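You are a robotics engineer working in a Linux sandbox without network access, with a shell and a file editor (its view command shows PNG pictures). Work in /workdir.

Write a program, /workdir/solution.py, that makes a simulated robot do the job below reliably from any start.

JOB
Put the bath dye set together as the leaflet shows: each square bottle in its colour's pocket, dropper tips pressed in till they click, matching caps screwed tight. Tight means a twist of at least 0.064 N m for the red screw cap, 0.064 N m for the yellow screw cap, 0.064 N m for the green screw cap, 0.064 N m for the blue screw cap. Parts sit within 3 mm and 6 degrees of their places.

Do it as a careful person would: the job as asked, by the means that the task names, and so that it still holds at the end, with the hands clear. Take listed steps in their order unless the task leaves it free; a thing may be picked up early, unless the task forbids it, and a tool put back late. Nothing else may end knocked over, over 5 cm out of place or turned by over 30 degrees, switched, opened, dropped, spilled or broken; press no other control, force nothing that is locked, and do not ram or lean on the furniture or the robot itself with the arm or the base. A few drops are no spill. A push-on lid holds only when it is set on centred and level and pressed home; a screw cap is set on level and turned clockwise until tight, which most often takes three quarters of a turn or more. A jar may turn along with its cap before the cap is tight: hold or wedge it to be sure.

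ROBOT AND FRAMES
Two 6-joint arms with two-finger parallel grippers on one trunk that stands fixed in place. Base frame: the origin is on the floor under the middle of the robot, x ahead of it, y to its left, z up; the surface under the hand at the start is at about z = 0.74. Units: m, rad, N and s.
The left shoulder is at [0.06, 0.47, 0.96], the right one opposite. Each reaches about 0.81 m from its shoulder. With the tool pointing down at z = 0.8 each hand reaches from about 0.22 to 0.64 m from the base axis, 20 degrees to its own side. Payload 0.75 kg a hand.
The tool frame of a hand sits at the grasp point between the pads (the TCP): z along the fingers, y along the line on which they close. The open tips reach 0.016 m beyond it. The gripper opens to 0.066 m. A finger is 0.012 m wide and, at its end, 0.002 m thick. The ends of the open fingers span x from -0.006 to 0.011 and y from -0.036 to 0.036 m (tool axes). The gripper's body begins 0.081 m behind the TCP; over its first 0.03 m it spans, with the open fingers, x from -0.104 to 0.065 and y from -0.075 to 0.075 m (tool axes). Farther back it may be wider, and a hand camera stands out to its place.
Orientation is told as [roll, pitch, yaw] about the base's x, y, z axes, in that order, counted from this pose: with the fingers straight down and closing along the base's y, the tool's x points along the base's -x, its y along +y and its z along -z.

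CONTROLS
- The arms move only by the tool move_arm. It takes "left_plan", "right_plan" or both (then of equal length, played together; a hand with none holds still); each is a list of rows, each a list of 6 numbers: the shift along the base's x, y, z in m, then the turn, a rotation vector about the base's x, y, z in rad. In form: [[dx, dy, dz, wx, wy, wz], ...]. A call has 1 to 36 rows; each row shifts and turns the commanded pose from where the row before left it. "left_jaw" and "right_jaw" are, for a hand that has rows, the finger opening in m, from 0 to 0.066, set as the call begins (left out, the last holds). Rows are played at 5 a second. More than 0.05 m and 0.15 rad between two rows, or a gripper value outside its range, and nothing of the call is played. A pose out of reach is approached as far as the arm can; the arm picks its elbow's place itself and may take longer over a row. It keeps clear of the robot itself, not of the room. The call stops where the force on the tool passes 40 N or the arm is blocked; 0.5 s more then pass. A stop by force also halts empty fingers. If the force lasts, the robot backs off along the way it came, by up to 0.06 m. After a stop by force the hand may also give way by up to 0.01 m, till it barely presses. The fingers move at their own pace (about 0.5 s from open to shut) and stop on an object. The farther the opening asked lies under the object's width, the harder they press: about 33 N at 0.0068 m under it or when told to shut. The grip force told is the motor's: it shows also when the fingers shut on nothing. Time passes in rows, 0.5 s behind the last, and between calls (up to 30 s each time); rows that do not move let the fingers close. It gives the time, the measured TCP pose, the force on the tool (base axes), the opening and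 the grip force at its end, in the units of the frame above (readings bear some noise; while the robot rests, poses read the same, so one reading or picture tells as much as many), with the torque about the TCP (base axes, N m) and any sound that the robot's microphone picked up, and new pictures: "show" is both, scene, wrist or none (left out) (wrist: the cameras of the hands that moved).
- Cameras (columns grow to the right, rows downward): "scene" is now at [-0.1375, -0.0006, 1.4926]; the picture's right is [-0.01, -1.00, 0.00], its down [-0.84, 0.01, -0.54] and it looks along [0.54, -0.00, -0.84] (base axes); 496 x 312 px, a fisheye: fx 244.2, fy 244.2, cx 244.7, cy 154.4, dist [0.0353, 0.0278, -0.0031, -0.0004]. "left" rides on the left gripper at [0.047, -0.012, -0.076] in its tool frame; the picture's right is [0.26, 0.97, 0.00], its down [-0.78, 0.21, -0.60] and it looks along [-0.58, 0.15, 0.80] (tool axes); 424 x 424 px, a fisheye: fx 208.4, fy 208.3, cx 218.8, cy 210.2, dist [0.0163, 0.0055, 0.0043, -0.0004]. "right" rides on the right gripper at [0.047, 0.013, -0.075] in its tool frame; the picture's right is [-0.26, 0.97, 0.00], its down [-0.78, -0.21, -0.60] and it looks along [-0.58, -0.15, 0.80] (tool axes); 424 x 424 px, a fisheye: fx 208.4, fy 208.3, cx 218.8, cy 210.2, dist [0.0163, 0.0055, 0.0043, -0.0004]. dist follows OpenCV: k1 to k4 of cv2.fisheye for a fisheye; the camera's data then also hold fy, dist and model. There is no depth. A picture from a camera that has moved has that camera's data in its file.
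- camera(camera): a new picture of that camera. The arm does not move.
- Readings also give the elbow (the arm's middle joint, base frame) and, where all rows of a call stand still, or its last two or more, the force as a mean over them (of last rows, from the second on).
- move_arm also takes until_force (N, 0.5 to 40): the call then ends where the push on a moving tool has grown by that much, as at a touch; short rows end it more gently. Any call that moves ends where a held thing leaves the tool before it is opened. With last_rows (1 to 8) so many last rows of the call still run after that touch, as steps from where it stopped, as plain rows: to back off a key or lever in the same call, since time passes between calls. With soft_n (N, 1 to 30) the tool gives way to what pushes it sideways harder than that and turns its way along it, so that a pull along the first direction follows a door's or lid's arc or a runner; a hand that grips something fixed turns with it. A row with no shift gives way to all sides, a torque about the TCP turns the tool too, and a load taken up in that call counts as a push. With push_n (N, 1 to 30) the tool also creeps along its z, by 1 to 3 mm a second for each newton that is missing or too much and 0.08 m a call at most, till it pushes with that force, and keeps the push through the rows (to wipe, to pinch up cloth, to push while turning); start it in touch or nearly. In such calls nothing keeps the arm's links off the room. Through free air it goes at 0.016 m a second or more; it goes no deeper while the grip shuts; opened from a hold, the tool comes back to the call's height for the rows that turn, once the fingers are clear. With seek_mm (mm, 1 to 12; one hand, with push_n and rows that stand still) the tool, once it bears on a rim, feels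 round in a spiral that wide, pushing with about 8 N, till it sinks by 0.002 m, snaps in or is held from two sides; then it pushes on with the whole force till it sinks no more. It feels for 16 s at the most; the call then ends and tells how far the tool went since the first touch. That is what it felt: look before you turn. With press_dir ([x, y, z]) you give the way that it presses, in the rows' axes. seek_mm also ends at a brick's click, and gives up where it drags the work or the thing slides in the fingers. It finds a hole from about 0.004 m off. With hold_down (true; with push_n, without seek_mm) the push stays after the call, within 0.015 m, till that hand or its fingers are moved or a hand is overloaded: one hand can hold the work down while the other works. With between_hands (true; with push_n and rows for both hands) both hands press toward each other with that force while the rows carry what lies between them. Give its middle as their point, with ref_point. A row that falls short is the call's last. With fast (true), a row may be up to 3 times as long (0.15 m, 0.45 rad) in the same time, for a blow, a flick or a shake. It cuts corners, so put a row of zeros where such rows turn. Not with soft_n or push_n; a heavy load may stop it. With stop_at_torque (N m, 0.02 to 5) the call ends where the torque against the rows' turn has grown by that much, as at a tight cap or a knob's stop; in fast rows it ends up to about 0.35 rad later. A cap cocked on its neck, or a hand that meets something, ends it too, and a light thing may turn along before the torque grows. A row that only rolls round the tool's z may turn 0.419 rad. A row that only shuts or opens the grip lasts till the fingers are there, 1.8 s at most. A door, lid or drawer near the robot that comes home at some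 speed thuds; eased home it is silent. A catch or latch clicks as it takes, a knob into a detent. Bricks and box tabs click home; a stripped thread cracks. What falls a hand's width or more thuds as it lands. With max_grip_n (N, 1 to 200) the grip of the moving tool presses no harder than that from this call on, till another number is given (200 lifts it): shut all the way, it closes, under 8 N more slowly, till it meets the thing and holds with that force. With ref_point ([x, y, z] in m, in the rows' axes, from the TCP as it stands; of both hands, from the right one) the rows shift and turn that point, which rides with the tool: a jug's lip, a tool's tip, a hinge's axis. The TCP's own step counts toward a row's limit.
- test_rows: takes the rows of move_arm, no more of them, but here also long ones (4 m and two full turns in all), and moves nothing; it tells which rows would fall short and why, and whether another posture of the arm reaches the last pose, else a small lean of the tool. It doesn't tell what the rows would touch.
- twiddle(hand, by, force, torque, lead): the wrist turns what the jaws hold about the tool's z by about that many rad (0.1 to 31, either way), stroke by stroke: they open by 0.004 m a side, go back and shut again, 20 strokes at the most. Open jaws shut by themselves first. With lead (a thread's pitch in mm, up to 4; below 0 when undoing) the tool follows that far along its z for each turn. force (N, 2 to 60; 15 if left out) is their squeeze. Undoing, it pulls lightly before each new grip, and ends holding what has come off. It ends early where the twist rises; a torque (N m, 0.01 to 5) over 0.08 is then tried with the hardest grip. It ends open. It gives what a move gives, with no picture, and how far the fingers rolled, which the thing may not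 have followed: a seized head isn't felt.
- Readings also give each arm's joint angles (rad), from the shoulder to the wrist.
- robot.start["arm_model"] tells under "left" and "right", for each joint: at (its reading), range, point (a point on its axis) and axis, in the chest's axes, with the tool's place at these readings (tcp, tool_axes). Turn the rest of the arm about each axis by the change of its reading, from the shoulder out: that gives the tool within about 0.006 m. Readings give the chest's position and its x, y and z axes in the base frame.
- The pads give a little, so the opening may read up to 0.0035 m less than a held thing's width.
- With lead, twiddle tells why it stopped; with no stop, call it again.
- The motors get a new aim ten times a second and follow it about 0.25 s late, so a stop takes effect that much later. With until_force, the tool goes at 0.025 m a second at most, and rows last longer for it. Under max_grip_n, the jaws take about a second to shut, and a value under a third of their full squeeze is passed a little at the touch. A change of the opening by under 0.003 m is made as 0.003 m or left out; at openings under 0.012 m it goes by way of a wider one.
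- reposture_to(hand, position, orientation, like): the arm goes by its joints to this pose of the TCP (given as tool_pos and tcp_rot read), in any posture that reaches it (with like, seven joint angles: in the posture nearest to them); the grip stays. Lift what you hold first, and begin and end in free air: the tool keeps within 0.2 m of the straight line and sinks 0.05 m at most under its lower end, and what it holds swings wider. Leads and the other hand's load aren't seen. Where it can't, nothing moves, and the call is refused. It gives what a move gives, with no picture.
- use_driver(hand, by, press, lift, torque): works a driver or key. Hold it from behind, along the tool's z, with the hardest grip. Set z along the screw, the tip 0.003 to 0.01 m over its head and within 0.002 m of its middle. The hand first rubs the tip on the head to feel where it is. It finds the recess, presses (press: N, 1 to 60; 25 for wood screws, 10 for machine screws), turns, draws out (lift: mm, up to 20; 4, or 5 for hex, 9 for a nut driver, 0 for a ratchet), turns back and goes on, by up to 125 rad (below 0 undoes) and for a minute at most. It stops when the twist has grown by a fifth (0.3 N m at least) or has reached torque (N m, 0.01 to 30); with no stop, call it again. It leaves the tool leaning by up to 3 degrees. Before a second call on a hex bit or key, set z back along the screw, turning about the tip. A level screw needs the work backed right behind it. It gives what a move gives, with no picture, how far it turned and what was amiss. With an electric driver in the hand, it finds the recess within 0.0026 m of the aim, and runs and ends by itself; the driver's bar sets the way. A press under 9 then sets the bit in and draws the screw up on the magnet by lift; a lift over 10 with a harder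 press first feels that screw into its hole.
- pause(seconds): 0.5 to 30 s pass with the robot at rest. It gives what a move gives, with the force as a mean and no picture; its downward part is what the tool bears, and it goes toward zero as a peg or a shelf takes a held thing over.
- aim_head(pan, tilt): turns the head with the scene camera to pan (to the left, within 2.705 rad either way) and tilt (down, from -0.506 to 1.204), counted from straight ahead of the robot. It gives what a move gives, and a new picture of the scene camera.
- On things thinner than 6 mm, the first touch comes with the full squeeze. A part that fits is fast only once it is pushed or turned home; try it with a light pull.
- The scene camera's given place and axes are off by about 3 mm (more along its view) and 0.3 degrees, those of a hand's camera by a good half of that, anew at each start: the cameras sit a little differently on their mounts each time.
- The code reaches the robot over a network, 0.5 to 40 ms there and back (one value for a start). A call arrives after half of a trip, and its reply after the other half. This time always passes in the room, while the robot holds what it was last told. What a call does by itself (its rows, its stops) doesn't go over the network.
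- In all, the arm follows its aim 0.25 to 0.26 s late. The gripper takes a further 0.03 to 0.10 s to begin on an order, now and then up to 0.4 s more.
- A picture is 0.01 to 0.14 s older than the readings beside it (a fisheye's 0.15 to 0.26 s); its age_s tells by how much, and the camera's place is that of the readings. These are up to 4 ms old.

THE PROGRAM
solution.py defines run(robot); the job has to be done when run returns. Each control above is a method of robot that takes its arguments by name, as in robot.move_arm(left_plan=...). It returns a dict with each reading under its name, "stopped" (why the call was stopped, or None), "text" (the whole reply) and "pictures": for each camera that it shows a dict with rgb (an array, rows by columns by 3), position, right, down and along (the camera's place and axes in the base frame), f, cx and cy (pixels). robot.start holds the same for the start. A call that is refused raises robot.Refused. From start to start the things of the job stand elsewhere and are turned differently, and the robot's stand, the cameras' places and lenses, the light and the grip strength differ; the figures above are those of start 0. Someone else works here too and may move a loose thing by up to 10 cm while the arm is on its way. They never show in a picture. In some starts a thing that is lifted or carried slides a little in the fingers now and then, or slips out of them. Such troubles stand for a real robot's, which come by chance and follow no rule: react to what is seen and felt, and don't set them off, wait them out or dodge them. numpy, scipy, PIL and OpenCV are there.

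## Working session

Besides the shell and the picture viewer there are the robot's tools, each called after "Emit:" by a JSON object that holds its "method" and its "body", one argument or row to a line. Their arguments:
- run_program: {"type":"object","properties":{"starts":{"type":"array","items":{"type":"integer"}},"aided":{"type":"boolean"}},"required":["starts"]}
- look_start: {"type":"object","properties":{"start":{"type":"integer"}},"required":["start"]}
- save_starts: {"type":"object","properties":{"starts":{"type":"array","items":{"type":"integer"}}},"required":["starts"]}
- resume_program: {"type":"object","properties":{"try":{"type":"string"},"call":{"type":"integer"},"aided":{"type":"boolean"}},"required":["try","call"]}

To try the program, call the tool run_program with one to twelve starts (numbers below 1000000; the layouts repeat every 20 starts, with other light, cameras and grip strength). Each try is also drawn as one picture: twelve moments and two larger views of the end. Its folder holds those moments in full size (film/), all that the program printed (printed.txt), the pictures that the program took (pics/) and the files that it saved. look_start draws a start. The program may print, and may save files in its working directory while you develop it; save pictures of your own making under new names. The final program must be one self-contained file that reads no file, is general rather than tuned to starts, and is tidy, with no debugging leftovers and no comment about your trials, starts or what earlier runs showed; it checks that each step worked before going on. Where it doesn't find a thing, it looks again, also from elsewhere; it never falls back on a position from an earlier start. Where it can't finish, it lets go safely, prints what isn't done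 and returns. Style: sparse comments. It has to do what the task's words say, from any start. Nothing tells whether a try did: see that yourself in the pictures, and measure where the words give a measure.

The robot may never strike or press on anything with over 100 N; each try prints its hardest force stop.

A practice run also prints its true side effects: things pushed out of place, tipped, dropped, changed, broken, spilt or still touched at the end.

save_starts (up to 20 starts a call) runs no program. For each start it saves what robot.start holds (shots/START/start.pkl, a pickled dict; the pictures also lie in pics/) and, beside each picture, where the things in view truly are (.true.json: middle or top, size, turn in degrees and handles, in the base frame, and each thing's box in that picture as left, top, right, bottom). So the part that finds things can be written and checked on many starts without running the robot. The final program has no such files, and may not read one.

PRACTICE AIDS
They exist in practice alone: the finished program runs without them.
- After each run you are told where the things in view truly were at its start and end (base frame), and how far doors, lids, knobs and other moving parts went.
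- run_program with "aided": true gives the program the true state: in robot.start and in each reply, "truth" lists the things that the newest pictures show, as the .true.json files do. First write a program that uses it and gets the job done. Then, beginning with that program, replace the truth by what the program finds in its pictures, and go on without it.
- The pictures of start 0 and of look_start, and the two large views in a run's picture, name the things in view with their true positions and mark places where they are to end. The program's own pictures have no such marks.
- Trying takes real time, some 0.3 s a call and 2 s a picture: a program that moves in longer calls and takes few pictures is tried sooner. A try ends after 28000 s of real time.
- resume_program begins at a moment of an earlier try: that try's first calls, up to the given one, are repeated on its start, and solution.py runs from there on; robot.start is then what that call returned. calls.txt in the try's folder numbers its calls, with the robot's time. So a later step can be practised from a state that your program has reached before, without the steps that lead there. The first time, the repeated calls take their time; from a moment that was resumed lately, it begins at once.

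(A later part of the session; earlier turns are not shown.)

View /workdir/runs/024_start7/film.png

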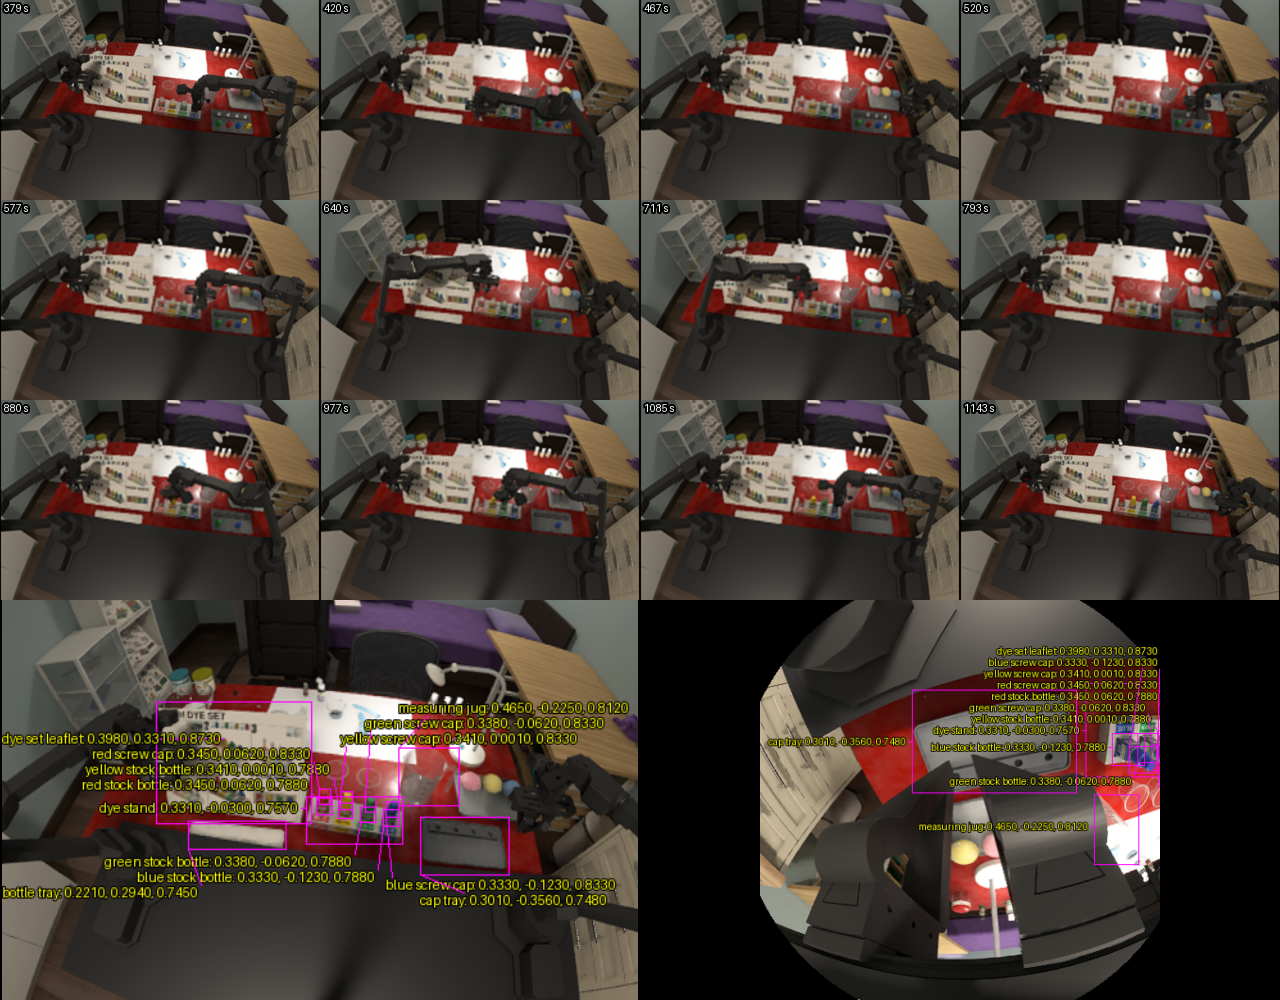

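```bash
cd /workdir && grep -n -v "scan\|SNAP" runs/024_start7/printed.txt | cut -c1-190 | sed -n 151,345p
```

```text
171:[508 574.4]       step foot err [-0.41 -0.86 12.36] [-0.4   0.48 -0.13] F [-0.8, -1.6, 2.1] q-aim [-1.19  1.37  9.57 -0.49  0.56  1.54]
172:[509 575.1]       step foot err [ 0.08 -0.09  9.86] [-0.28  0.48 -0.12] F [-0.7, -0.9, 1.9] q-aim [-2.71  0.26 10.31  3.38 -1.28 -1.98]
173:[510 575.9]       step foot err [0.36 0.33 7.56] [-0.28  0.48 -0.11] F [0.0, -0.3, 1.0] q-aim [-2.25 -1.23 10.22  3.43 -3.08 -1.2 ]
174:[511 576.6]       step foot err [0.1  0.03 5.04] [-0.51  0.6   0.01] F [-4.4, -4.6, 3.8] q-aim [-1.86 -1.99  9.84  2.94 -1.12 -2.56]
175:[512 577.4]       step foot err [0.15 0.19 4.52] [-0.56  0.72 -0.05] F [-4.2, -5.7, 6.4] q-aim [-2.66 -6.14  7.87  5.23  3.6  -6.23]
176:[513 578.1]       step foot err [0.44 0.6  4.42] [-0.56  0.72 -0.05] F [-4.7, -6.0, 9.3] q-aim [ -2.25 -11.3    8.01   5.07   1.82  -3.09]
177:[513 578.1]    lowered left 4.4 right p [ 333.87 -121.18  847.83] err [0.81 0.89 4.47] [-0.56  0.72 -0.05] F [-4.7, -6.0, 9.3] Mz 0.0 gap 11.6 g 24.5
178:[514 578.9]       bear 8 right p [ 333.87 -121.28  847.73] err [ 0.  -0.1 -0.1] [-0.11  0.    0.  ] F [-3.9, -4.2, 12.9] Mz -0.04 gap 11.6 g 24.3 q5 -2.21
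179:[515 579.6]       bear 11 right p [ 333.87 -121.24  847.65] err [ 0.    0.03 -0.08] [-0.23 -0.22  0.06] F [-1.8, -1.8, 13.7] Mz -0.02 gap 11.6 g 23.8 q5 -2.21
180:[516 580.4]       bear 14 right p [ 333.77 -121.34  847.55] err [-0.1 -0.1 -0.1] [-0.    0.    0.06] F [-1.3, -0.4, 15.1] Mz -0.02 gap 11.6 g 23.7 q5 -2.21
181:[517 581.1] move_arm TEXT heard: snap
182:[517 581.1]       bear 17 right p [ 333.58 -121.63  846.56] err [-0.2  -0.28 -1.  ] [-0.22 -0.05 -0.05] F [0.1, 0.6, 17.8] Mz -0.03 gap 11.6 g 24.3 q5 -2.20
183:[519 583.0]    open right p [ 333.28 -121.52  846.86] F [-2.1, -1.2, -2.0] Mz 0.03 gap 26.6 g 0.1
185:[520 584.6] == pick right red cap [ 274.78 -325.68  744.  ] yaw 0.0
187:[526 588.9]    v20 fit sight 150/178 at [ 278.18 -325.53  744.69] moved [-0.62  0.16  0.69] [ 0.51  0.59 -0.01]
188:[526 588.9]       in tool [46.81 -1.64 90.34] red screw cap [0.273, -0.326, 0.764] y-91 t0
189:[527 590.6]    settled right p [ 275.95 -324.77  809.51] err [-1.5   0.09 -0.18] [0.   0.03 0.18] F [-4.1, -2.0, 1.7] Mz 0.0 gap 43.6 g 0.0
191:[529 591.7]    v21 fit sight 123/156 at [ 277.84 -325.71  745.38] moved [-0.35 -0.19  0.69] [ 0.06 -0.14 -0.  ]
192:[529 591.7]       in tool [ 1.34 -0.06 63.53] 
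193:[531 594.4]    settled right p [ 277.08 -325.82  772.22] err [-0.02 -0.78 -0.16] [-0.23 -0.05  0.24] F [1.1, 1.2, 3.2] Mz 0.0 gap 43.6 g 0.1
194:[532 596.0]    shut right p [ 277.07 -325.81  771.73] F [0.8, -0.6, 9.7] Mz -0.03 gap 26.4 g 24.2
195:[533 597.5] == put_down right red cap [ 277.84 -325.71  745.38] yaw 137.5
196:[537 606.3]    v22 fit sight_load 61/81 at [254.01  55.69 759.24] moved [-0.06  0.12  0.1 ] [-0.07  0.02 -0.  ]
197:[537 606.3]       held [ 0.47  0.12 26.73] [ 0.07  0.02 -0.  ] | red screw cap [0.252, 0.056, 0.779] y132 t2
198:[538 607.8]       start foot err [-2.24 -2.96 11.36] sag [ 1.61 36.91 -1.49 -0.67  8.11  1.77] play [ 2.92 21.23  7.15  2.02  2.71  2.8 ]
199:[539 608.5]       step foot err [ 0.84  0.44 10.67] [ 0.08 -0.55  0.09] F [0.6, 0.4, 0.6] q-aim [ 1.29 13.85  1.2  -0.86  5.5  -2.12]
200:[540 609.3]       step foot err [1.29 1.54 9.1 ] [ 0.48 -0.7   0.16] F [0.6, 0.0, 5.9] q-aim [ 1.56  8.88  3.47 -5.7  -0.11 -1.35]
201:[541 610.0]       step foot err [1.4  1.63 9.01] [ 0.66 -0.75 -0.01] F [3.3, 5.8, 14.1] q-aim [ 1.36  1.1   3.9  -5.51 -3.97 -0.02]
202:[541 610.0]    lowered left 9.0 right p [262.51  58.17 767.75] err [1.05 1.32 9.02] [ 0.66 -0.75 -0.01] F [3.3, 5.8, 14.1] Mz -0.02 gap 26.4 g 24.1
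203:[543 612.3]    open right p [262.48  57.57 766.86] F [1.2, 3.9, -0.2] Mz -0.04 gap 44.4 g 0.0
205:[544 613.9] == pick left red cap [262.4   58.63 740.  ] yaw 0.0
207:[549 624.2]    v23 fit sight 106/162 at [260.49  56.25 741.34] moved [-0.38 -0.1   1.34] [-0.07  0.02  0.  ]
208:[549 624.2]       in tool [44.13 -1.85 84.33] red screw cap [0.26, 0.057, 0.76] y133 t0
209:[551 627.1]    settled left p [261.5   56.5  806.04] err [ 0.01  0.25 -0.3 ] [-0.09 -0.27 -0.  ] F [3.3, -5.5, -2.5] Mz -0.03 gap 43.7 g 0.1
211:[553 628.2]    v24 fit sight 113/155 at [260.34  56.4  741.11] moved [-0.15  0.15 -0.23] [ 0.09 -0.24  0.  ]
212:[553 628.2]       in tool [ 0.74  0.25 65.43] 
213:[556 632.1]    settled left p [261.63  56.16 768.12] err [ 0.29 -0.25  0.01] [-0.07 -0.2   0.06] F [-2.5, 5.6, 1.6] Mz -0.03 gap 43.7 g 0.0
214:[557 633.7]    shut left p [261.52  56.24 767.93] F [-2.9, 5.9, 1.0] Mz -0.02 gap 26.4 g 24.1
215:[558 635.3] == place left red cap [260.34  56.4  741.11] yaw 0.0
216:[561 638.5]    v25 fit sight_load 61/80 at [345.36  65.05 869.52] moved [ 0.06 -0.03  0.19] [ 0.03 -0.06 -0.  ]
217:[561 638.5]       held [ 1.33 -0.02 26.82] [-0.03 -0.06  0.  ] | red screw cap [0.345, 0.065, 0.889] y129 t0
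218:[561 638.5]    v25 fit sight_stand 250/273 at [332.65 -30.66 774.05] moved [-2.42 -1.06 -0.92] [0.05 0.1  0.12]
219:[561 638.5]    v25 fit sight_socket 82/119 at [346.17  61.17 750.24] moved [ 0.56 -0.61 -0.  ] [0.01 0.03 0.38]
220:[561 638.5]       off centre [0.58 0.6 ]
221:[564 642.2]    settled left p [347.66  59.59 867.61] err [ 0.55 -1.37  0.55] [-0.21 -0.22  0.28] F [-0.1, -0.4, 2.4] Mz 0.0 gap 26.4 g 23.9
222:[566 643.3]    v26 fit sight_load 67/82 at [346.37  59.82 840.36] moved [ 0.06  0.   -0.11] [ 0.05 -0.07  0.  ]
223:[566 643.3]       held [ 1.27 -0.02 26.93] [-0.09 -0.13 -0.  ] | red screw cap [0.346, 0.06, 0.86] y130 t0
224:[566 643.3]    v26 fit sight_stand 217/230 at [332.6  -30.41 773.88] moved [-0.06  0.25 -0.17] [0.06 0.01 0.03]
225:[566 643.3]    v26 fit sight_socket 61/100 at [346.05  61.51 750.17] moved [ 0.54 -0.56  0.01] [0.01 0.03 0.38]
226:[566 643.3]       off centre [0.53 0.57]
227:[566 643.3]    settled left p [347.46  59.79 867.3 ] err [ 0.48 -1.41  1.21] [-0.11 -0.3   0.26] F [0.4, 0.2, 1.1] Mz 0.02 gap 26.4 g 24.0
228:[566 643.3]       start foot err [ 0.54 -1.53 26.71] sag [ 0.82 19.06  4.4  -4.17  3.77  0.91] play [ 2.96 17.09  7.07  2.18  3.81  2.68]
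229:[567 644.4]       step foot err [-0.05 -0.88 26.31] [ 0.01 -0.14 -0.14] F [-2.6, 2.2, 0.7] q-aim [ 0.49  0.04  5.67  1.37 -3.95 -0.37]
230:[568 645.3]       step foot err [-0.37  0.03 21.73] [0.48 0.13 0.04] F [-2.3, 1.6, 0.5] q-aim [ 0.69  4.09  2.86 -0.29  5.28 -1.87]
231:[569 646.1]       step foot err [-0.36  0.23 18.53] [0.71 0.12 0.04] F [-1.1, 2.9, 1.4] q-aim [ 1.67  4.24  4.86 -3.2   8.54  3.24]
232:[570 646.9]       step foot err [ 0.61 -0.89 17.04] [ 0.42  0.01 -0.13] F [-0.6, 0.4, 1.2] q-aim [-0.08  1.19  4.41 -0.25  4.46 -1.85]
233:[571 647.6]       step foot err [ 0.21 -0.28 13.75] [0.71 0.24 0.28] F [-1.8, 3.6, 0.1] q-aim [ 0.65  2.12  3.75 -3.69 -1.14  2.81]
234:[572 648.4]       step foot err [-0.71  0.41  9.87] [ 1.12  0.5  -0.24] F [-2.9, 5.2, -0.2] q-aim [ 1.72  4.29  3.73 -4.73 10.52  0.53]
235:[573 649.1]       step foot err [-0.05 -0.5   8.17] [ 0.89  0.4  -0.  ] F [-1.9, 2.9, 0.8] q-aim [ 0.39  1.15  5.33  0.59  6.34 -3.21]
236:[574 649.9]       step foot err [ 0.06 -0.6   6.48] [0.89 0.4  0.  ] F [-1.4, 1.7, 4.6] q-aim [ 0.77 -1.97  5.32 -0.48  5.75 -1.31]
237:[575 650.7]       step foot err [ 0.52 -1.15  6.37] [0.77 0.29 0.01] F [-3.1, 3.7, 6.8] q-aim [ 0.89 -7.57  4.01 -1.04  6.14 -0.64]
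238:[575 650.7]    lowered left 6.4 left p [347.72  59.75 846.95] err [ 0.66 -1.51  6.36] [0.77 0.29 0.01] F [-3.1, 3.7, 6.8] Mz 0.0 gap 26.4 g 24.1
239:[575 650.7] == screw
240:[576 652.7]    shut left p [348.12  59.64 846.76] F [-5.3, 7.8, 7.3] Mz 0.04 gap 26.7 g 12.6
241:[577 654.5]       bear 2.5 left p [347.85  59.05 845.17] err [ 0.54 -0.23 -1.43] [0.23 0.11 0.35] F [0.5, 0.1, 7.6] Mz 0.05 gap 26.6 g 11.3 q5 0.18
242:[578 655.4]       bear 2.5 left p [347.55  58.94 845.08] err [ 0.5  -0.14 -1.4 ] [0.21 0.32 0.06] F [0.8, -1.6, 6.8] Mz 0.01 gap 26.6 g 11.7 q5 -0.07
243:[579 657.4]    open left p [347.35  58.84 845.08] F [0.5, -1.7, 0.5] Mz -0.01 gap 39.6 g 0.0
244:[580 660.2]       bear 0 left p [346.46  59.73 842.58] err [ 0.11 -0.47 -3.97] [ 0.25  0.47 -0.39] F [2.2, -2.6, 1.3] Mz -0.02 gap 39.6 g 0.0 q5 1.17
245:[581 662.9]    shut left p [346.05  60.33 841.97] F [1.1, -0.6, 3.2] Mz 0.0 gap 27.3 g 9.6
246:[582 664.7]       bear 2.5 left p [346.56  60.54 840.87] err [ 0.2   0.34 -5.33] [0.33 0.29 0.57] F [2.7, -2.3, 8.6] Mz 0.02 gap 27.5 g 9.8 q5 0.44
247:[583 666.1]       bear 2.5 left p [346.16  60.74 840.17] err [-0.2   0.54 -5.78] [0.34 0.36 0.28] F [0.8, -1.4, 7.3] Mz 0.04 gap 27.3 g 9.4 q5 -0.06
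248:[584 668.5]    open left p [345.97  60.44 839.78] F [0.7, -0.9, 0.0] Mz -0.03 gap 40.3 g 0.0
249:[585 671.3]       bear 0 left p [346.17  60.53 839.78] err [-0.19  0.34 -6.18] [ 0.26  0.41 -0.51] F [-0.4, 1.0, 0.1] Mz 0.0 gap 40.3 g 0.0 q5 1.17
250:[586 674.0]    shut left p [346.17  60.63 839.78] F [0.0, 0.3, 2.1] Mz 0.0 gap 27.2 g 9.5
251:[587 675.8]       bear 2.5 left p [345.86  61.13 839.37] err [-0.49  0.93 -6.22] [0.34 0.42 0.74] F [1.2, -1.4, -0.4] Mz 0.0 gap 27.2 g 9.5 q5 0.44
252:[588 677.3]       bear 2.5 left p [345.65  61.54 838.87] err [-0.7   1.34 -6.49] [0.44 0.41 0.39] F [0.3, -0.4, 0.9] Mz 0.05 gap 27.2 g 9.3 q5 -0.06
253:[589 678.4]    open left p [345.86  61.24 838.77] F [0.9, -0.8, 0.2] Mz 0.0 gap 40.1 g 0.1
254:[590 681.2]       bear 0 left p [345.97  60.94 838.67] err [-0.39  0.74 -6.69] [ 0.29  0.3  -0.34] F [-0.9, 3.0, 0.1] Mz -0.01 gap 40.1 g 0.0 q5 1.18
255:[591 684.0]    shut left p [346.07  60.94 838.67] F [-0.3, 1.1, 0.5] Mz 0.02 gap 26.7 g 9.5
256:[592 686.0]       bear 2.5 left p [345.66  61.24 838.47] err [-0.69  1.04 -6.53] [0.44 0.36 0.34] F [1.1, -0.1, 0.4] Mz -0.02 gap 26.7 g 9.6 q5 0.44
257:[593 687.3]       bear 2.5 left p [345.97  61.04 837.67] err [-0.38  0.84 -7.09] [0.25 0.3  0.51] F [-2.9, 3.5, -0.1] Mz 0.04 gap 26.7 g 9.7 q5 -0.06
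258:[594 688.5]    open left p [345.28  60.53 837.49] F [-1.3, 2.0, 1.5] Mz 0.01 gap 39.7 g 0.2
259:[595 691.3]       bear 0 left p [345.66  61.74 837.17] err [-0.69  1.54 -7.59] [ 0.52  0.35 -0.16] F [-2.2, 2.5, 0.2] Mz -0.05 gap 39.7 g 0.0 q5 1.18
260:[596 694.0]    shut left p [345.66  61.53 837.27] F [-0.4, 3.0, 1.1] Mz 0.0 gap 27.3 g 11.5
261:[597 695.8]       bear 2.5 left p [345.97  61.14 836.97] err [-0.38  0.94 -7.43] [0.33 0.28 0.28] F [1.5, -2.6, 8.2] Mz 0.03 gap 27.3 g 11.8 q5 0.43
262:[598 697.2]       bear 2.5 left p [346.08  61.04 836.58] err [-0.27  0.84 -7.59] [0.09 0.33 0.51] F [0.9, -2.3, 5.0] Mz -0.01 gap 27.2 g 11.6 q5 -0.06
263:[599 699.1]    open left p [345.78  60.93 836.58] F [0.8, -1.2, -0.8] Mz -0.02 gap 40.1 g 0.1
264:[600 702.0]       bear 0 left p [346.98  61.15 837.16] err [ 0.62  0.95 -7.  ] [ 0.22  0.11 -0.05] F [-2.9, 3.2, 0.7] Mz 0.03 gap 40.1 g 0.2 q5 1.18
265:[601 704.7]    shut left p [346.98  60.95 837.16] F [-0.9, 2.7, 1.8] Mz 0.0 gap 27.1 g 9.7
266:[602 706.5]       bear 2.5 left p [346.28  61.04 836.27] err [-0.08  0.85 -7.54] [0.23 0.21 0.4 ] F [2.0, -3.4, 2.7] Mz 0.04 gap 27.1 g 9.5 q5 0.44
267:[603 707.6]       bear 2.5 left p [346.38  60.75 835.97] err [ 0.03  0.55 -7.66] [0.15 0.12 0.17] F [-1.1, 1.8, 0.8] Mz 0.0 gap 27.1 g 9.4 q5 0.06
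268:[604 708.6]    open left p [345.99  60.24 835.98] F [-1.4, 1.8, 0.6] Mz 0.02 gap 40.1 g 0.0
269:[605 711.2]       bear 0 left p [345.99  60.34 835.78] err [-0.36  0.14 -7.85] [ 0.11  0.32 -0.34] F [-2.0, 2.2, 0.1] Mz -0.01 gap 40.1 g 0.1 q5 1.18
270:[606 714.0]    shut left p [346.26  62.05 835.86] F [-0.7, 1.9, 1.0] Mz 0.0 gap 26.8 g 9.2
271:[607 715.8]       bear 2.5 left p [346.48  60.95 835.37] err [ 0.13  0.75 -7.9 ] [0.28 0.19 0.4 ] F [1.5, -2.0, 3.2] Mz -0.03 gap 26.7 g 9.1 q5 0.44
272:[608 716.9]       bear 2.5 left p [346.29  60.65 834.97] err [-0.06  0.45 -8.12] [0.11 0.09 0.46] F [0.1, 0.8, 1.3] Mz 0.04 gap 26.7 g 9.3 q5 0.07
273:[609 718.1]    open left p [344.89  60.63 834.48] F [1.6, -2.3, 1.3] Mz 0.01 gap 39.7 g 0.0
274:[610 720.7]       bear 0 left p [346.38  61.65 834.66] err [ 0.02  1.45 -8.43] [ 0.47  0.05 -0.39] F [-1.0, 1.9, 0.1] Mz 0.01 gap 39.7 g 0.0 q5 1.18
275:[611 723.4]    shut left p [346.38  61.45 834.66] F [-1.1, 2.3, 0.2] Mz -0.01 gap 26.8 g 9.4
276:[612 725.2]       bear 2.5 left p [346.49  61.05 834.17] err [ 0.14  0.85 -8.56] [0.2  0.16 0.28] F [1.4, -3.5, 3.9] Mz 0.04 gap 26.7 g 9.9 q5 0.44
277:[613 726.4]       bear 2.5 left p [346.3   60.94 834.08] err [-0.06  0.74 -8.47] [0.01 0.3  0.17] F [2.1, -3.0, 3.8] Mz 0.01 gap 26.7 g 9.5 q5 0.06
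278:[614 728.4]    open left p [346.    60.83 833.99] F [0.6, -1.9, 1.4] Mz -0.04 gap 39.7 g 0.0
279:[615 731.0]       bear 0 left p [346.27  61.95 833.86] err [-0.08  1.75 -8.7 ] [ 0.59  0.08 -0.05] F [1.0, 0.0, 0.5] Mz 0.03 gap 39.7 g 0.0 q5 1.19
280:[616 733.5]    shut left p [346.17  61.64 834.36] F [-1.3, 1.9, 0.2] Mz 0.01 gap 26.9 g 11.8
281:[617 735.3]       bear 2.5 left p [345.79  61.24 833.67] err [-0.57  1.05 -8.53] [0.28 0.18 0.17] F [2.0, -1.2, 1.6] Mz 0.01 gap 26.9 g 11.0 q5 0.44
282:[618 736.5]       bear 2.5 left p [345.9   60.94 833.38] err [-0.46  0.74 -8.64] [0.08 0.21 0.46] F [1.0, 0.4, 4.6] Mz 0.02 gap 26.9 g 11.1 q5 0.07
283:[619 738.0]    open left p [345.8   60.84 833.28] F [1.6, -1.9, 0.1] Mz -0.03 gap 39.8 g 0.1
284:[620 740.6]       bear 0 left p [346.07  62.24 833.66] err [-0.28  2.04 -8.35] [ 0.68  0.22 -0.17] F [-4.0, 5.0, -0.2] Mz -0.01 gap 39.8 g 0.1 q5 1.19
285:[621 743.2]    shut left p [346.07  61.84 834.06] F [-2.9, 3.9, 0.6] Mz 0.0 gap 27.1 g 11.2
286:[622 745.0]       bear 2.5 left p [346.4   60.66 832.57] err [ 0.05  0.46 -9.09] [ 0.09 -0.04  0.18] F [1.7, -2.5, 9.0] Mz 0.04 gap 27.2 g 11.9 q5 0.45
287:[623 746.2]       bear 2.5 left p [346.11  60.64 832.18] err [-0.24  0.44 -9.3 ] [-0.08  0.23  0.29] F [1.1, -3.1, 6.3] Mz 0.02 gap 26.9 g 11.8 q5 0.07
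288:[624 748.8]    open left p [346.12  60.54 831.89] F [0.7, -0.4, -0.2] Mz 0.01 gap 40.0 g 0.0
289:[625 751.5]       bear 0 left p [345.89  61.45 832.16] err [-0.46  1.25 -9.32] [ 0.32  0.02 -0.28] F [-2.9, 4.8, -0.6] Mz 0.0 gap 40.0 g 0.0 q5 1.19
290:[626 754.1]    shut left p [345.9   61.25 832.16] F [-0.8, 2.6, 0.8] Mz -0.01 gap 27.3 g 9.3
291:[627 755.9]       bear 2.5 left p [346.11  61.05 831.67] err [-0.25  0.85 -9.45] [0.05 0.12 0.17] F [0.0, 1.0, 4.3] Mz 0.02 gap 27.3 g 9.2 q5 0.45
292:[628 757.2]       bear 2.5 left p [345.92  60.95 830.78] err [ -0.44   0.75 -10.25] [-0.16  0.16  0.35] F [-0.5, -0.7, 4.5] Mz 0.0 gap 26.8 g 11.2 q5 0.07
293:[629 758.8]    open left p [345.62  60.84 830.78] F [1.1, -1.9, 0.5] Mz -0.05 gap 39.7 g 0.0
294:[630 761.4]       bear 0 left p [345.69  61.95 831.66] err [-0.67  1.75 -9.37] [ 0.47  0.12 -0.12] F [-4.1, 5.6, 0.1] Mz -0.01 gap 39.7 g 0.0 q5 1.20
295:[631 764.1]    shut left p [345.79  61.56 831.76] F [-2.5, 4.7, -0.5] Mz -0.01 gap 27.2 g 9.0
296:[632 766.4]       bear 2.5 left p [344.69  62.25 830.46] err [ -1.66   2.05 -10.57] [0.4  0.14 0.63] F [-0.4, 2.2, 6.7] Mz 0.16 gap 26.3 g 9.5 q5 0.47
297:[636 770.6]    tight? True
298:[638 772.5]    open left p [345.13  61.67 827.86] F [2.8, -4.8, 2.4] Mz -0.05 gap 40.1 g 0.2
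300:[639 774.0] == pick right yellow cap [ 276.63 -450.05  744.  ] yaw 0.0
301:[641 778.1]    not admitted [ 275.64 -449.91  771.  ] yaw -8.1
302:[643 778.1]    not admitted [ 275.68 -450.39  771.  ] yaw 19.6
305:[647 782.1]    noted [('yellow cap', [307.0, -426.0]), ('green cap', [275.0, -267.0]), ('blue cap', [275.0, -388.0])]
306:Trying again: the yellow cap is not where it was.
307:[649 784.6]    open right p [ 323.82 -448.32  832.43] F [-1.7, 0.9, -2.0] Mz -0.02 gap 56.4 g 0.0
309:[650 786.4] == pick right yellow cap [ 307.37 -426.04  744.  ] yaw 0.0
310:[651 787.5]    open right p [ 324.79 -447.64  903.07] F [1.5, 0.0, -2.4] Mz 0.03 gap 44.4 g 0.1
312:[654 794.5]    v28 fit sight 112/154 at [ 307.29 -425.42  746.03] moved [-0.08 -0.93  2.03] [-0.02  0.23 -0.01]
313:[654 794.5]       in tool [46.28  1.24 84.47] yellow screw cap [0.303, -0.425, 0.764] y-89 t0
314:[657 798.2]    settled right p [ 304.53 -425.16  808.15] err [-1.77  0.12 -2.88] [ 0.13  0.44 -0.35] F [1.2, 0.1, 2.8] Mz -0.02 gap 44.4 g 0.1
316:[659 799.2]    v29 fit sight 132/155 at [ 307.31 -425.32  746.1 ] moved [0.01 0.1  0.07] [-0.01  0.2  -0.  ]
317:[659 799.2]       in tool [ 4.19 -0.69 61.7 ] 
318:[661 802.2]    settled right p [ 306.4  -425.15  772.69] err [ 0.08  0.03 -0.41] [ 0.3  -0.1  -0.17] F [1.5, 0.5, 3.4] Mz 0.0 gap 44.4 g 0.0
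319:[662 803.7]    shut right p [ 305.9  -425.56  771.88] F [0.7, 0.3, 4.6] Mz -0.01 gap 26.5 g 24.8
320:[663 805.3] == place right yellow cap [ 307.31 -425.32  746.1 ] yaw 171.9
321:[666 811.1]    v30 fit sight_load 73/81 at [335.9   -4.93 857.73] moved [-0.34 -0.07  0.15] [ 0.08  0.1  -0.  ]
322:[666 811.1]       held [ 0.56  0.09 26.45] [ 0.08 -0.1   0.  ] | yellow screw cap [0.333, -0.005, 0.877] y-83 t1
323:[666 811.1]    v30 fit sight_stand 200/242 at [335.32 -29.6  774.8 ] moved [2.73 0.81 0.91] [-0.15 -0.16 -0.26]
324:[666 811.1]    v30 fit sight_socket 85/113 at [344.92   0.98 750.85] moved [ 0.04  0.11 -0.  ] [-0.02  0.   -0.3 ]
325:[666 811.1]       off centre [-0.11  0.03]
326:[669 814.8]    settled right p [343.94   0.55 864.87] err [ 0.35 -0.61 -2.42] [-0.03 -0.11 -0.16] F [6.8, 10.4, 0.1] Mz 0.02 gap 26.5 g 24.2
327:[671 815.8]    v31 fit sight_load 67/80 at [344.64  -0.02 838.92] moved [-0.03  0.02 -0.01] [0.03 0.08 0.  ]
328:[671 815.8]       held [ 0.54  0.08 26.45] [ 0.1  -0.19 -0.  ] | yellow screw cap [0.342, 0.0, 0.858] y-83 t0
329:[671 815.8]    v31 fit sight_stand 156/156 at [334.95 -29.7  774.62] moved [-0.38 -0.1  -0.18] [-0.07 -0.04  0.09]
330:[671 815.8]    v31 fit sight_socket 63/92 at [344.67   0.89 750.62] moved [ 0.2   0.13 -0.03] [-0.02  0.01 -0.2 ]
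331:[671 815.8]       off centre [-0.15  0.19]
332:[671 815.8]    settled right p [343.85   0.14 865.37] err [ 0.6  -1.07 -0.72] [ 0.07  0.02 -0.26] F [5.8, 9.1, -0.8] Mz 0.01 gap 26.5 g 24.3
333:[671 815.8]       start foot err [ 0.41 -1.   24.78] sag [-2.68 28.23  9.94 -0.47 -1.34 -2.92] play [ 2.83 20.88  7.44  1.73  2.96  2.61]
334:[672 816.9]       step foot err [-0.26  0.53 24.07] [ 0.35  0.13 -0.08] F [-2.5, -2.7, 2.1] q-aim [-1.92  7.19  9.26 -1.85  1.15  1.83]
335:[673 817.7]       step foot err [ 0.08  1.82 23.69] [0.75 0.   0.04] F [0.1, 0.0, 1.7] q-aim [-2.7   0.73 13.16  5.23 -6.13 -1.81]
336:[674 818.4]       step foot err [-0.15  1.65 20.48] [0.58 0.07 0.04] F [-0.2, 0.3, 1.9] q-aim [ -2.25   0.43  11.27   4.6  -11.83  -6.57]
337:[675 819.1]       step foot err [-0.4   1.25 17.77] [0.35 0.19 0.05] F [1.0, 1.6, 2.5] q-aim [-2.58  0.14  9.54  5.48 -7.51 -7.23]
338:[676 819.9]       step foot err [ 0.39 -0.1  13.58] [-0.05  0.03  0.18] F [1.4, 0.3, 2.3] q-aim [-2.7   0.33 13.67 -0.47 -9.14 -8.24]
339:[677 820.6]       step foot err [-1.17 -0.64  6.51] [-0.54  0.62 -0.09] F [-3.1, -4.1, 0.4] q-aim [-2.57  9.71  6.21  0.62  5.89 -4.52]
340:[678 821.4]       step foot err [-0.05  0.54  6.25] [-0.21  0.32 -0.09] F [0.4, -0.2, 6.5] q-aim [-2.75  3.87 11.58  2.9   1.13  0.3 ]
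341:[678 821.4]    lowered left 6.2 right p [343.52   1.8  846.84] err [0.1  0.63 6.25] [-0.21  0.32 -0.09] F [0.4, -0.2, 6.5] Mz -0.01 gap 26.4 g 23.8
342:[678 821.4] == screw
343:[679 823.3]    shut right p [343.73   1.8  846.84] F [-3.8, -5.3, 4.0] Mz -0.04 gap 26.5 g 12.1
344:[680 825.2]       bear 2.5 right p [344.02   2.18 846.31] err [ 0.19  0.13 -0.17] [0.2  0.08 0.64] F [2.2, 5.1, 12.3] Mz 0.06 gap 26.6 g 12.8 q5 -1.35
345:[681 827.0]       bear 2.5 right p [344.42   2.18 846.03] err [ 0.13  0.05 -0.1 ] [ 0.23 -0.21  0.34] F [-4.4, -6.8, 2.8] Mz 0.01 gap 26.5 g 12.3 q5 -0.59
346:[682 828.7]       bear 2.5 right p [344.82   1.78 845.62] err [ 0.14 -0.11 -0.15] [ 0.04 -0.27  0.21] F [-3.7, -5.9, 3.8] Mz 0.02 gap 26.5 g 12.8 q5 0.16
347:[683 830.5]       bear 2.5 right p [345.33   1.46 845.4 ] err [ 0.52  0.02 -0.01] [-0.03 -0.08  0.34] F [0.2, 0.1, 8.6] Mz 0.06 gap 26.6 g 12.4 q5 0.90
348:[684 832.3]       bear 2.5 right p [345.11   1.47 844.62] err [ 0.53  0.44 -0.43] [ 0.05 -0.12  0.13] F [3.1, 5.4, 12.5] Mz 0.02 gap 26.6 g 12.4 q5 1.66
349:[685 834.1]       bear 2.5 right p [344.71   1.48 843.92] err [ 0.56  0.6  -0.77] [0.21 0.03 0.25] F [0.8, 0.5, 10.2] Mz 0.02 gap 26.5 g 12.2 q5 2.40
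350:[686 835.4]       bear 2.5 right p [344.91   1.38 843.72] err [ 1.06  0.41 -0.74] [0.27 0.15 0.18] F [1.5, 3.0, 9.6] Mz 0.05 gap 26.5 g 13.2 q5 2.90
351:[687 837.2]    open right p [344.81   1.29 843.93] F [-0.5, -2.6, 0.1] Mz -0.01 gap 39.5 g 0.0
352:[689 848.0]       bear 0 right p [343.32   0.68 839.48] err [-0.85 -0.83 -5.52] [-0.17  0.27 -0.57] F [-2.7, -2.7, -0.6] Mz -0.01 gap 39.5 g 0.1 q5 -2.83
353:[690 850.7]    shut right p [343.52   0.78 839.47] F [-3.7, -6.6, 0.7] Mz 0.01 gap 26.6 g 9.2
354:[691 852.6]       bear 2.5 right p [343.33   0.97 839.25] err [-0.85 -0.54 -5.39] [-0.11  0.54  0.3 ] F [1.2, 1.7, 2.1] Mz 0.03 gap 26.6 g 9.2 q5 -2.10
355:[692 854.5]       bear 2.5 right p [343.42   1.98 838.78] err [-0.76  0.47 -5.51] [0.01 0.35 0.26] F [0.1, 1.4, 3.7] Mz 0.01 gap 26.6 g 9.1 q5 -1.35
356:[693 856.2]       bear 2.5 right p [344.12   1.5  838.5 ] err [-0.05 -0.02 -5.43] [-0.09  0.12  0.35] F [1.2, 2.7, 0.8] Mz 0.0 gap 26.6 g 9.4 q5 -0.60
357:[694 858.0]       bear 2.5 right p [343.91   1.31 837.52] err [-0.26 -0.2  -6.05] [-0.03 -0.07  0.29] F [3.4, 6.9, 11.0] Mz 0.03 gap 26.6 g 9.8 q5 0.16
358:[695 859.8]       bear 2.5 right p [343.91   1.12 837.33] err [-0.26 -0.39 -5.88] [-0.18 -0.19  0.03] F [-3.2, -4.5, 0.2] Mz 0.02 gap 26.6 g 9.6 q5 0.91
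359:[696 861.6]       bear 2.5 right p [343.72   1.   837.  ] err [-0.46 -0.51 -5.85] [-0.18  0.07  0.27] F [1.6, 1.3, 6.9] Mz 0.03 gap 26.6 g 9.3 q5 1.66
360:[697 863.3]       bear 2.5 right p [343.71   0.9  836.7 ] err [-0.46 -0.61 -5.8 ] [-0.13  0.1   0.25] F [2.9, 5.5, 10.2] Mz 0.03 gap 26.6 g 9.9 q5 2.41
361:[698 864.7]       bear 2.5 right p [343.71   0.91 836.6 ] err [-0.46 -0.6  -5.65] [-0.16  0.06  0.29] F [0.2, -0.6, 4.2] Mz 0.02 gap 26.6 g 9.3 q5 2.91
362:[699 866.5]    open right p [343.72   0.81 836.7 ] F [-1.5, -1.6, -0.1] Mz 0.01 gap 39.6 g 0.0
363:[701 877.2]       bear 0 right p [343.53   0.59 836.37] err [-0.65 -0.92 -5.88] [-0.32  0.31 -0.17] F [-3.7, -6.2, -0.1] Mz 0.01 gap 39.6 g 0.0 q5 -2.84
364:[702 879.8]    shut right p [343.92   1.39 836.17] F [-3.8, -5.8, -0.4] Mz -0.03 gap 26.6 g 9.4
365:[703 881.6]       bear 2.5 right p [344.42   1.2  835.78] err [ 0.25 -0.31 -6.11] [-0.12  0.25  0.25] F [-0.2, -0.7, 2.6] Mz -0.02 gap 26.6 g 9.5 q5 -2.10
366:[704 883.4]       bear 2.5 right p [344.62   0.91 835.2 ] err [ 0.45 -0.6  -6.34] [-0.08  0.11  0.32] F [2.3, 4.4, 10.5] Mz 0.07 gap 26.6 g 9.4 q5 -1.35
367:[705 885.2]       bear 2.5 right p [344.33  -0.28 833.01] err [ 0.15 -1.79 -8.38] [-0.27 -0.    0.54] F [-2.3, -2.2, 4.3] Mz 0.12 gap 26.8 g 9.8 q5 -0.60
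368:[709 889.3]    tight? False
369:[710 891.2]       bear 2.5 right p [339.54  -0.72 832.52] err [-4.63 -2.23 -8.87] [-0.74  0.72  1.08] F [-3.3, -3.2, 8.0] Mz 0.17 gap 23.6 g 8.5 q5 0.14
370:[714 895.3]    tight? False
371:[715 897.1]       bear 2.5 right p [332.78   4.38 834.09] err [-11.39   2.86  -7.3 ] [-0.42  0.99  1.28] F [-6.9, 0.6, 8.8] Mz 0.07 gap 11.7 g 7.5 q5 0.90
372:[719 901.2]    tight? False
373:[720 903.2] move_arm TEXT stopped in row 5 (right hand): the held thing left the tool; the commanded pose is now the measured one
374:Trying again: the right arm was stopped: stopped in row 5 (right hand): the held thing left the tool; the commanded pose is now the measured one.
375:[722 905.1]    open right p [330.51   9.3  835.93] F [-0.1, -1.7, -2.6] Mz -0.01 gap 12.0 g 0.6
377:[725 910.6] == pick right green cap [ 275.24 -266.75  744.  ] yaw 0.0
379:[730 922.8]    v32 fit sight 107/173 at [ 278.75 -265.34  744.45] moved [-0.44 -0.18  0.45] [ 0.16  0.36 -0.  ]
```

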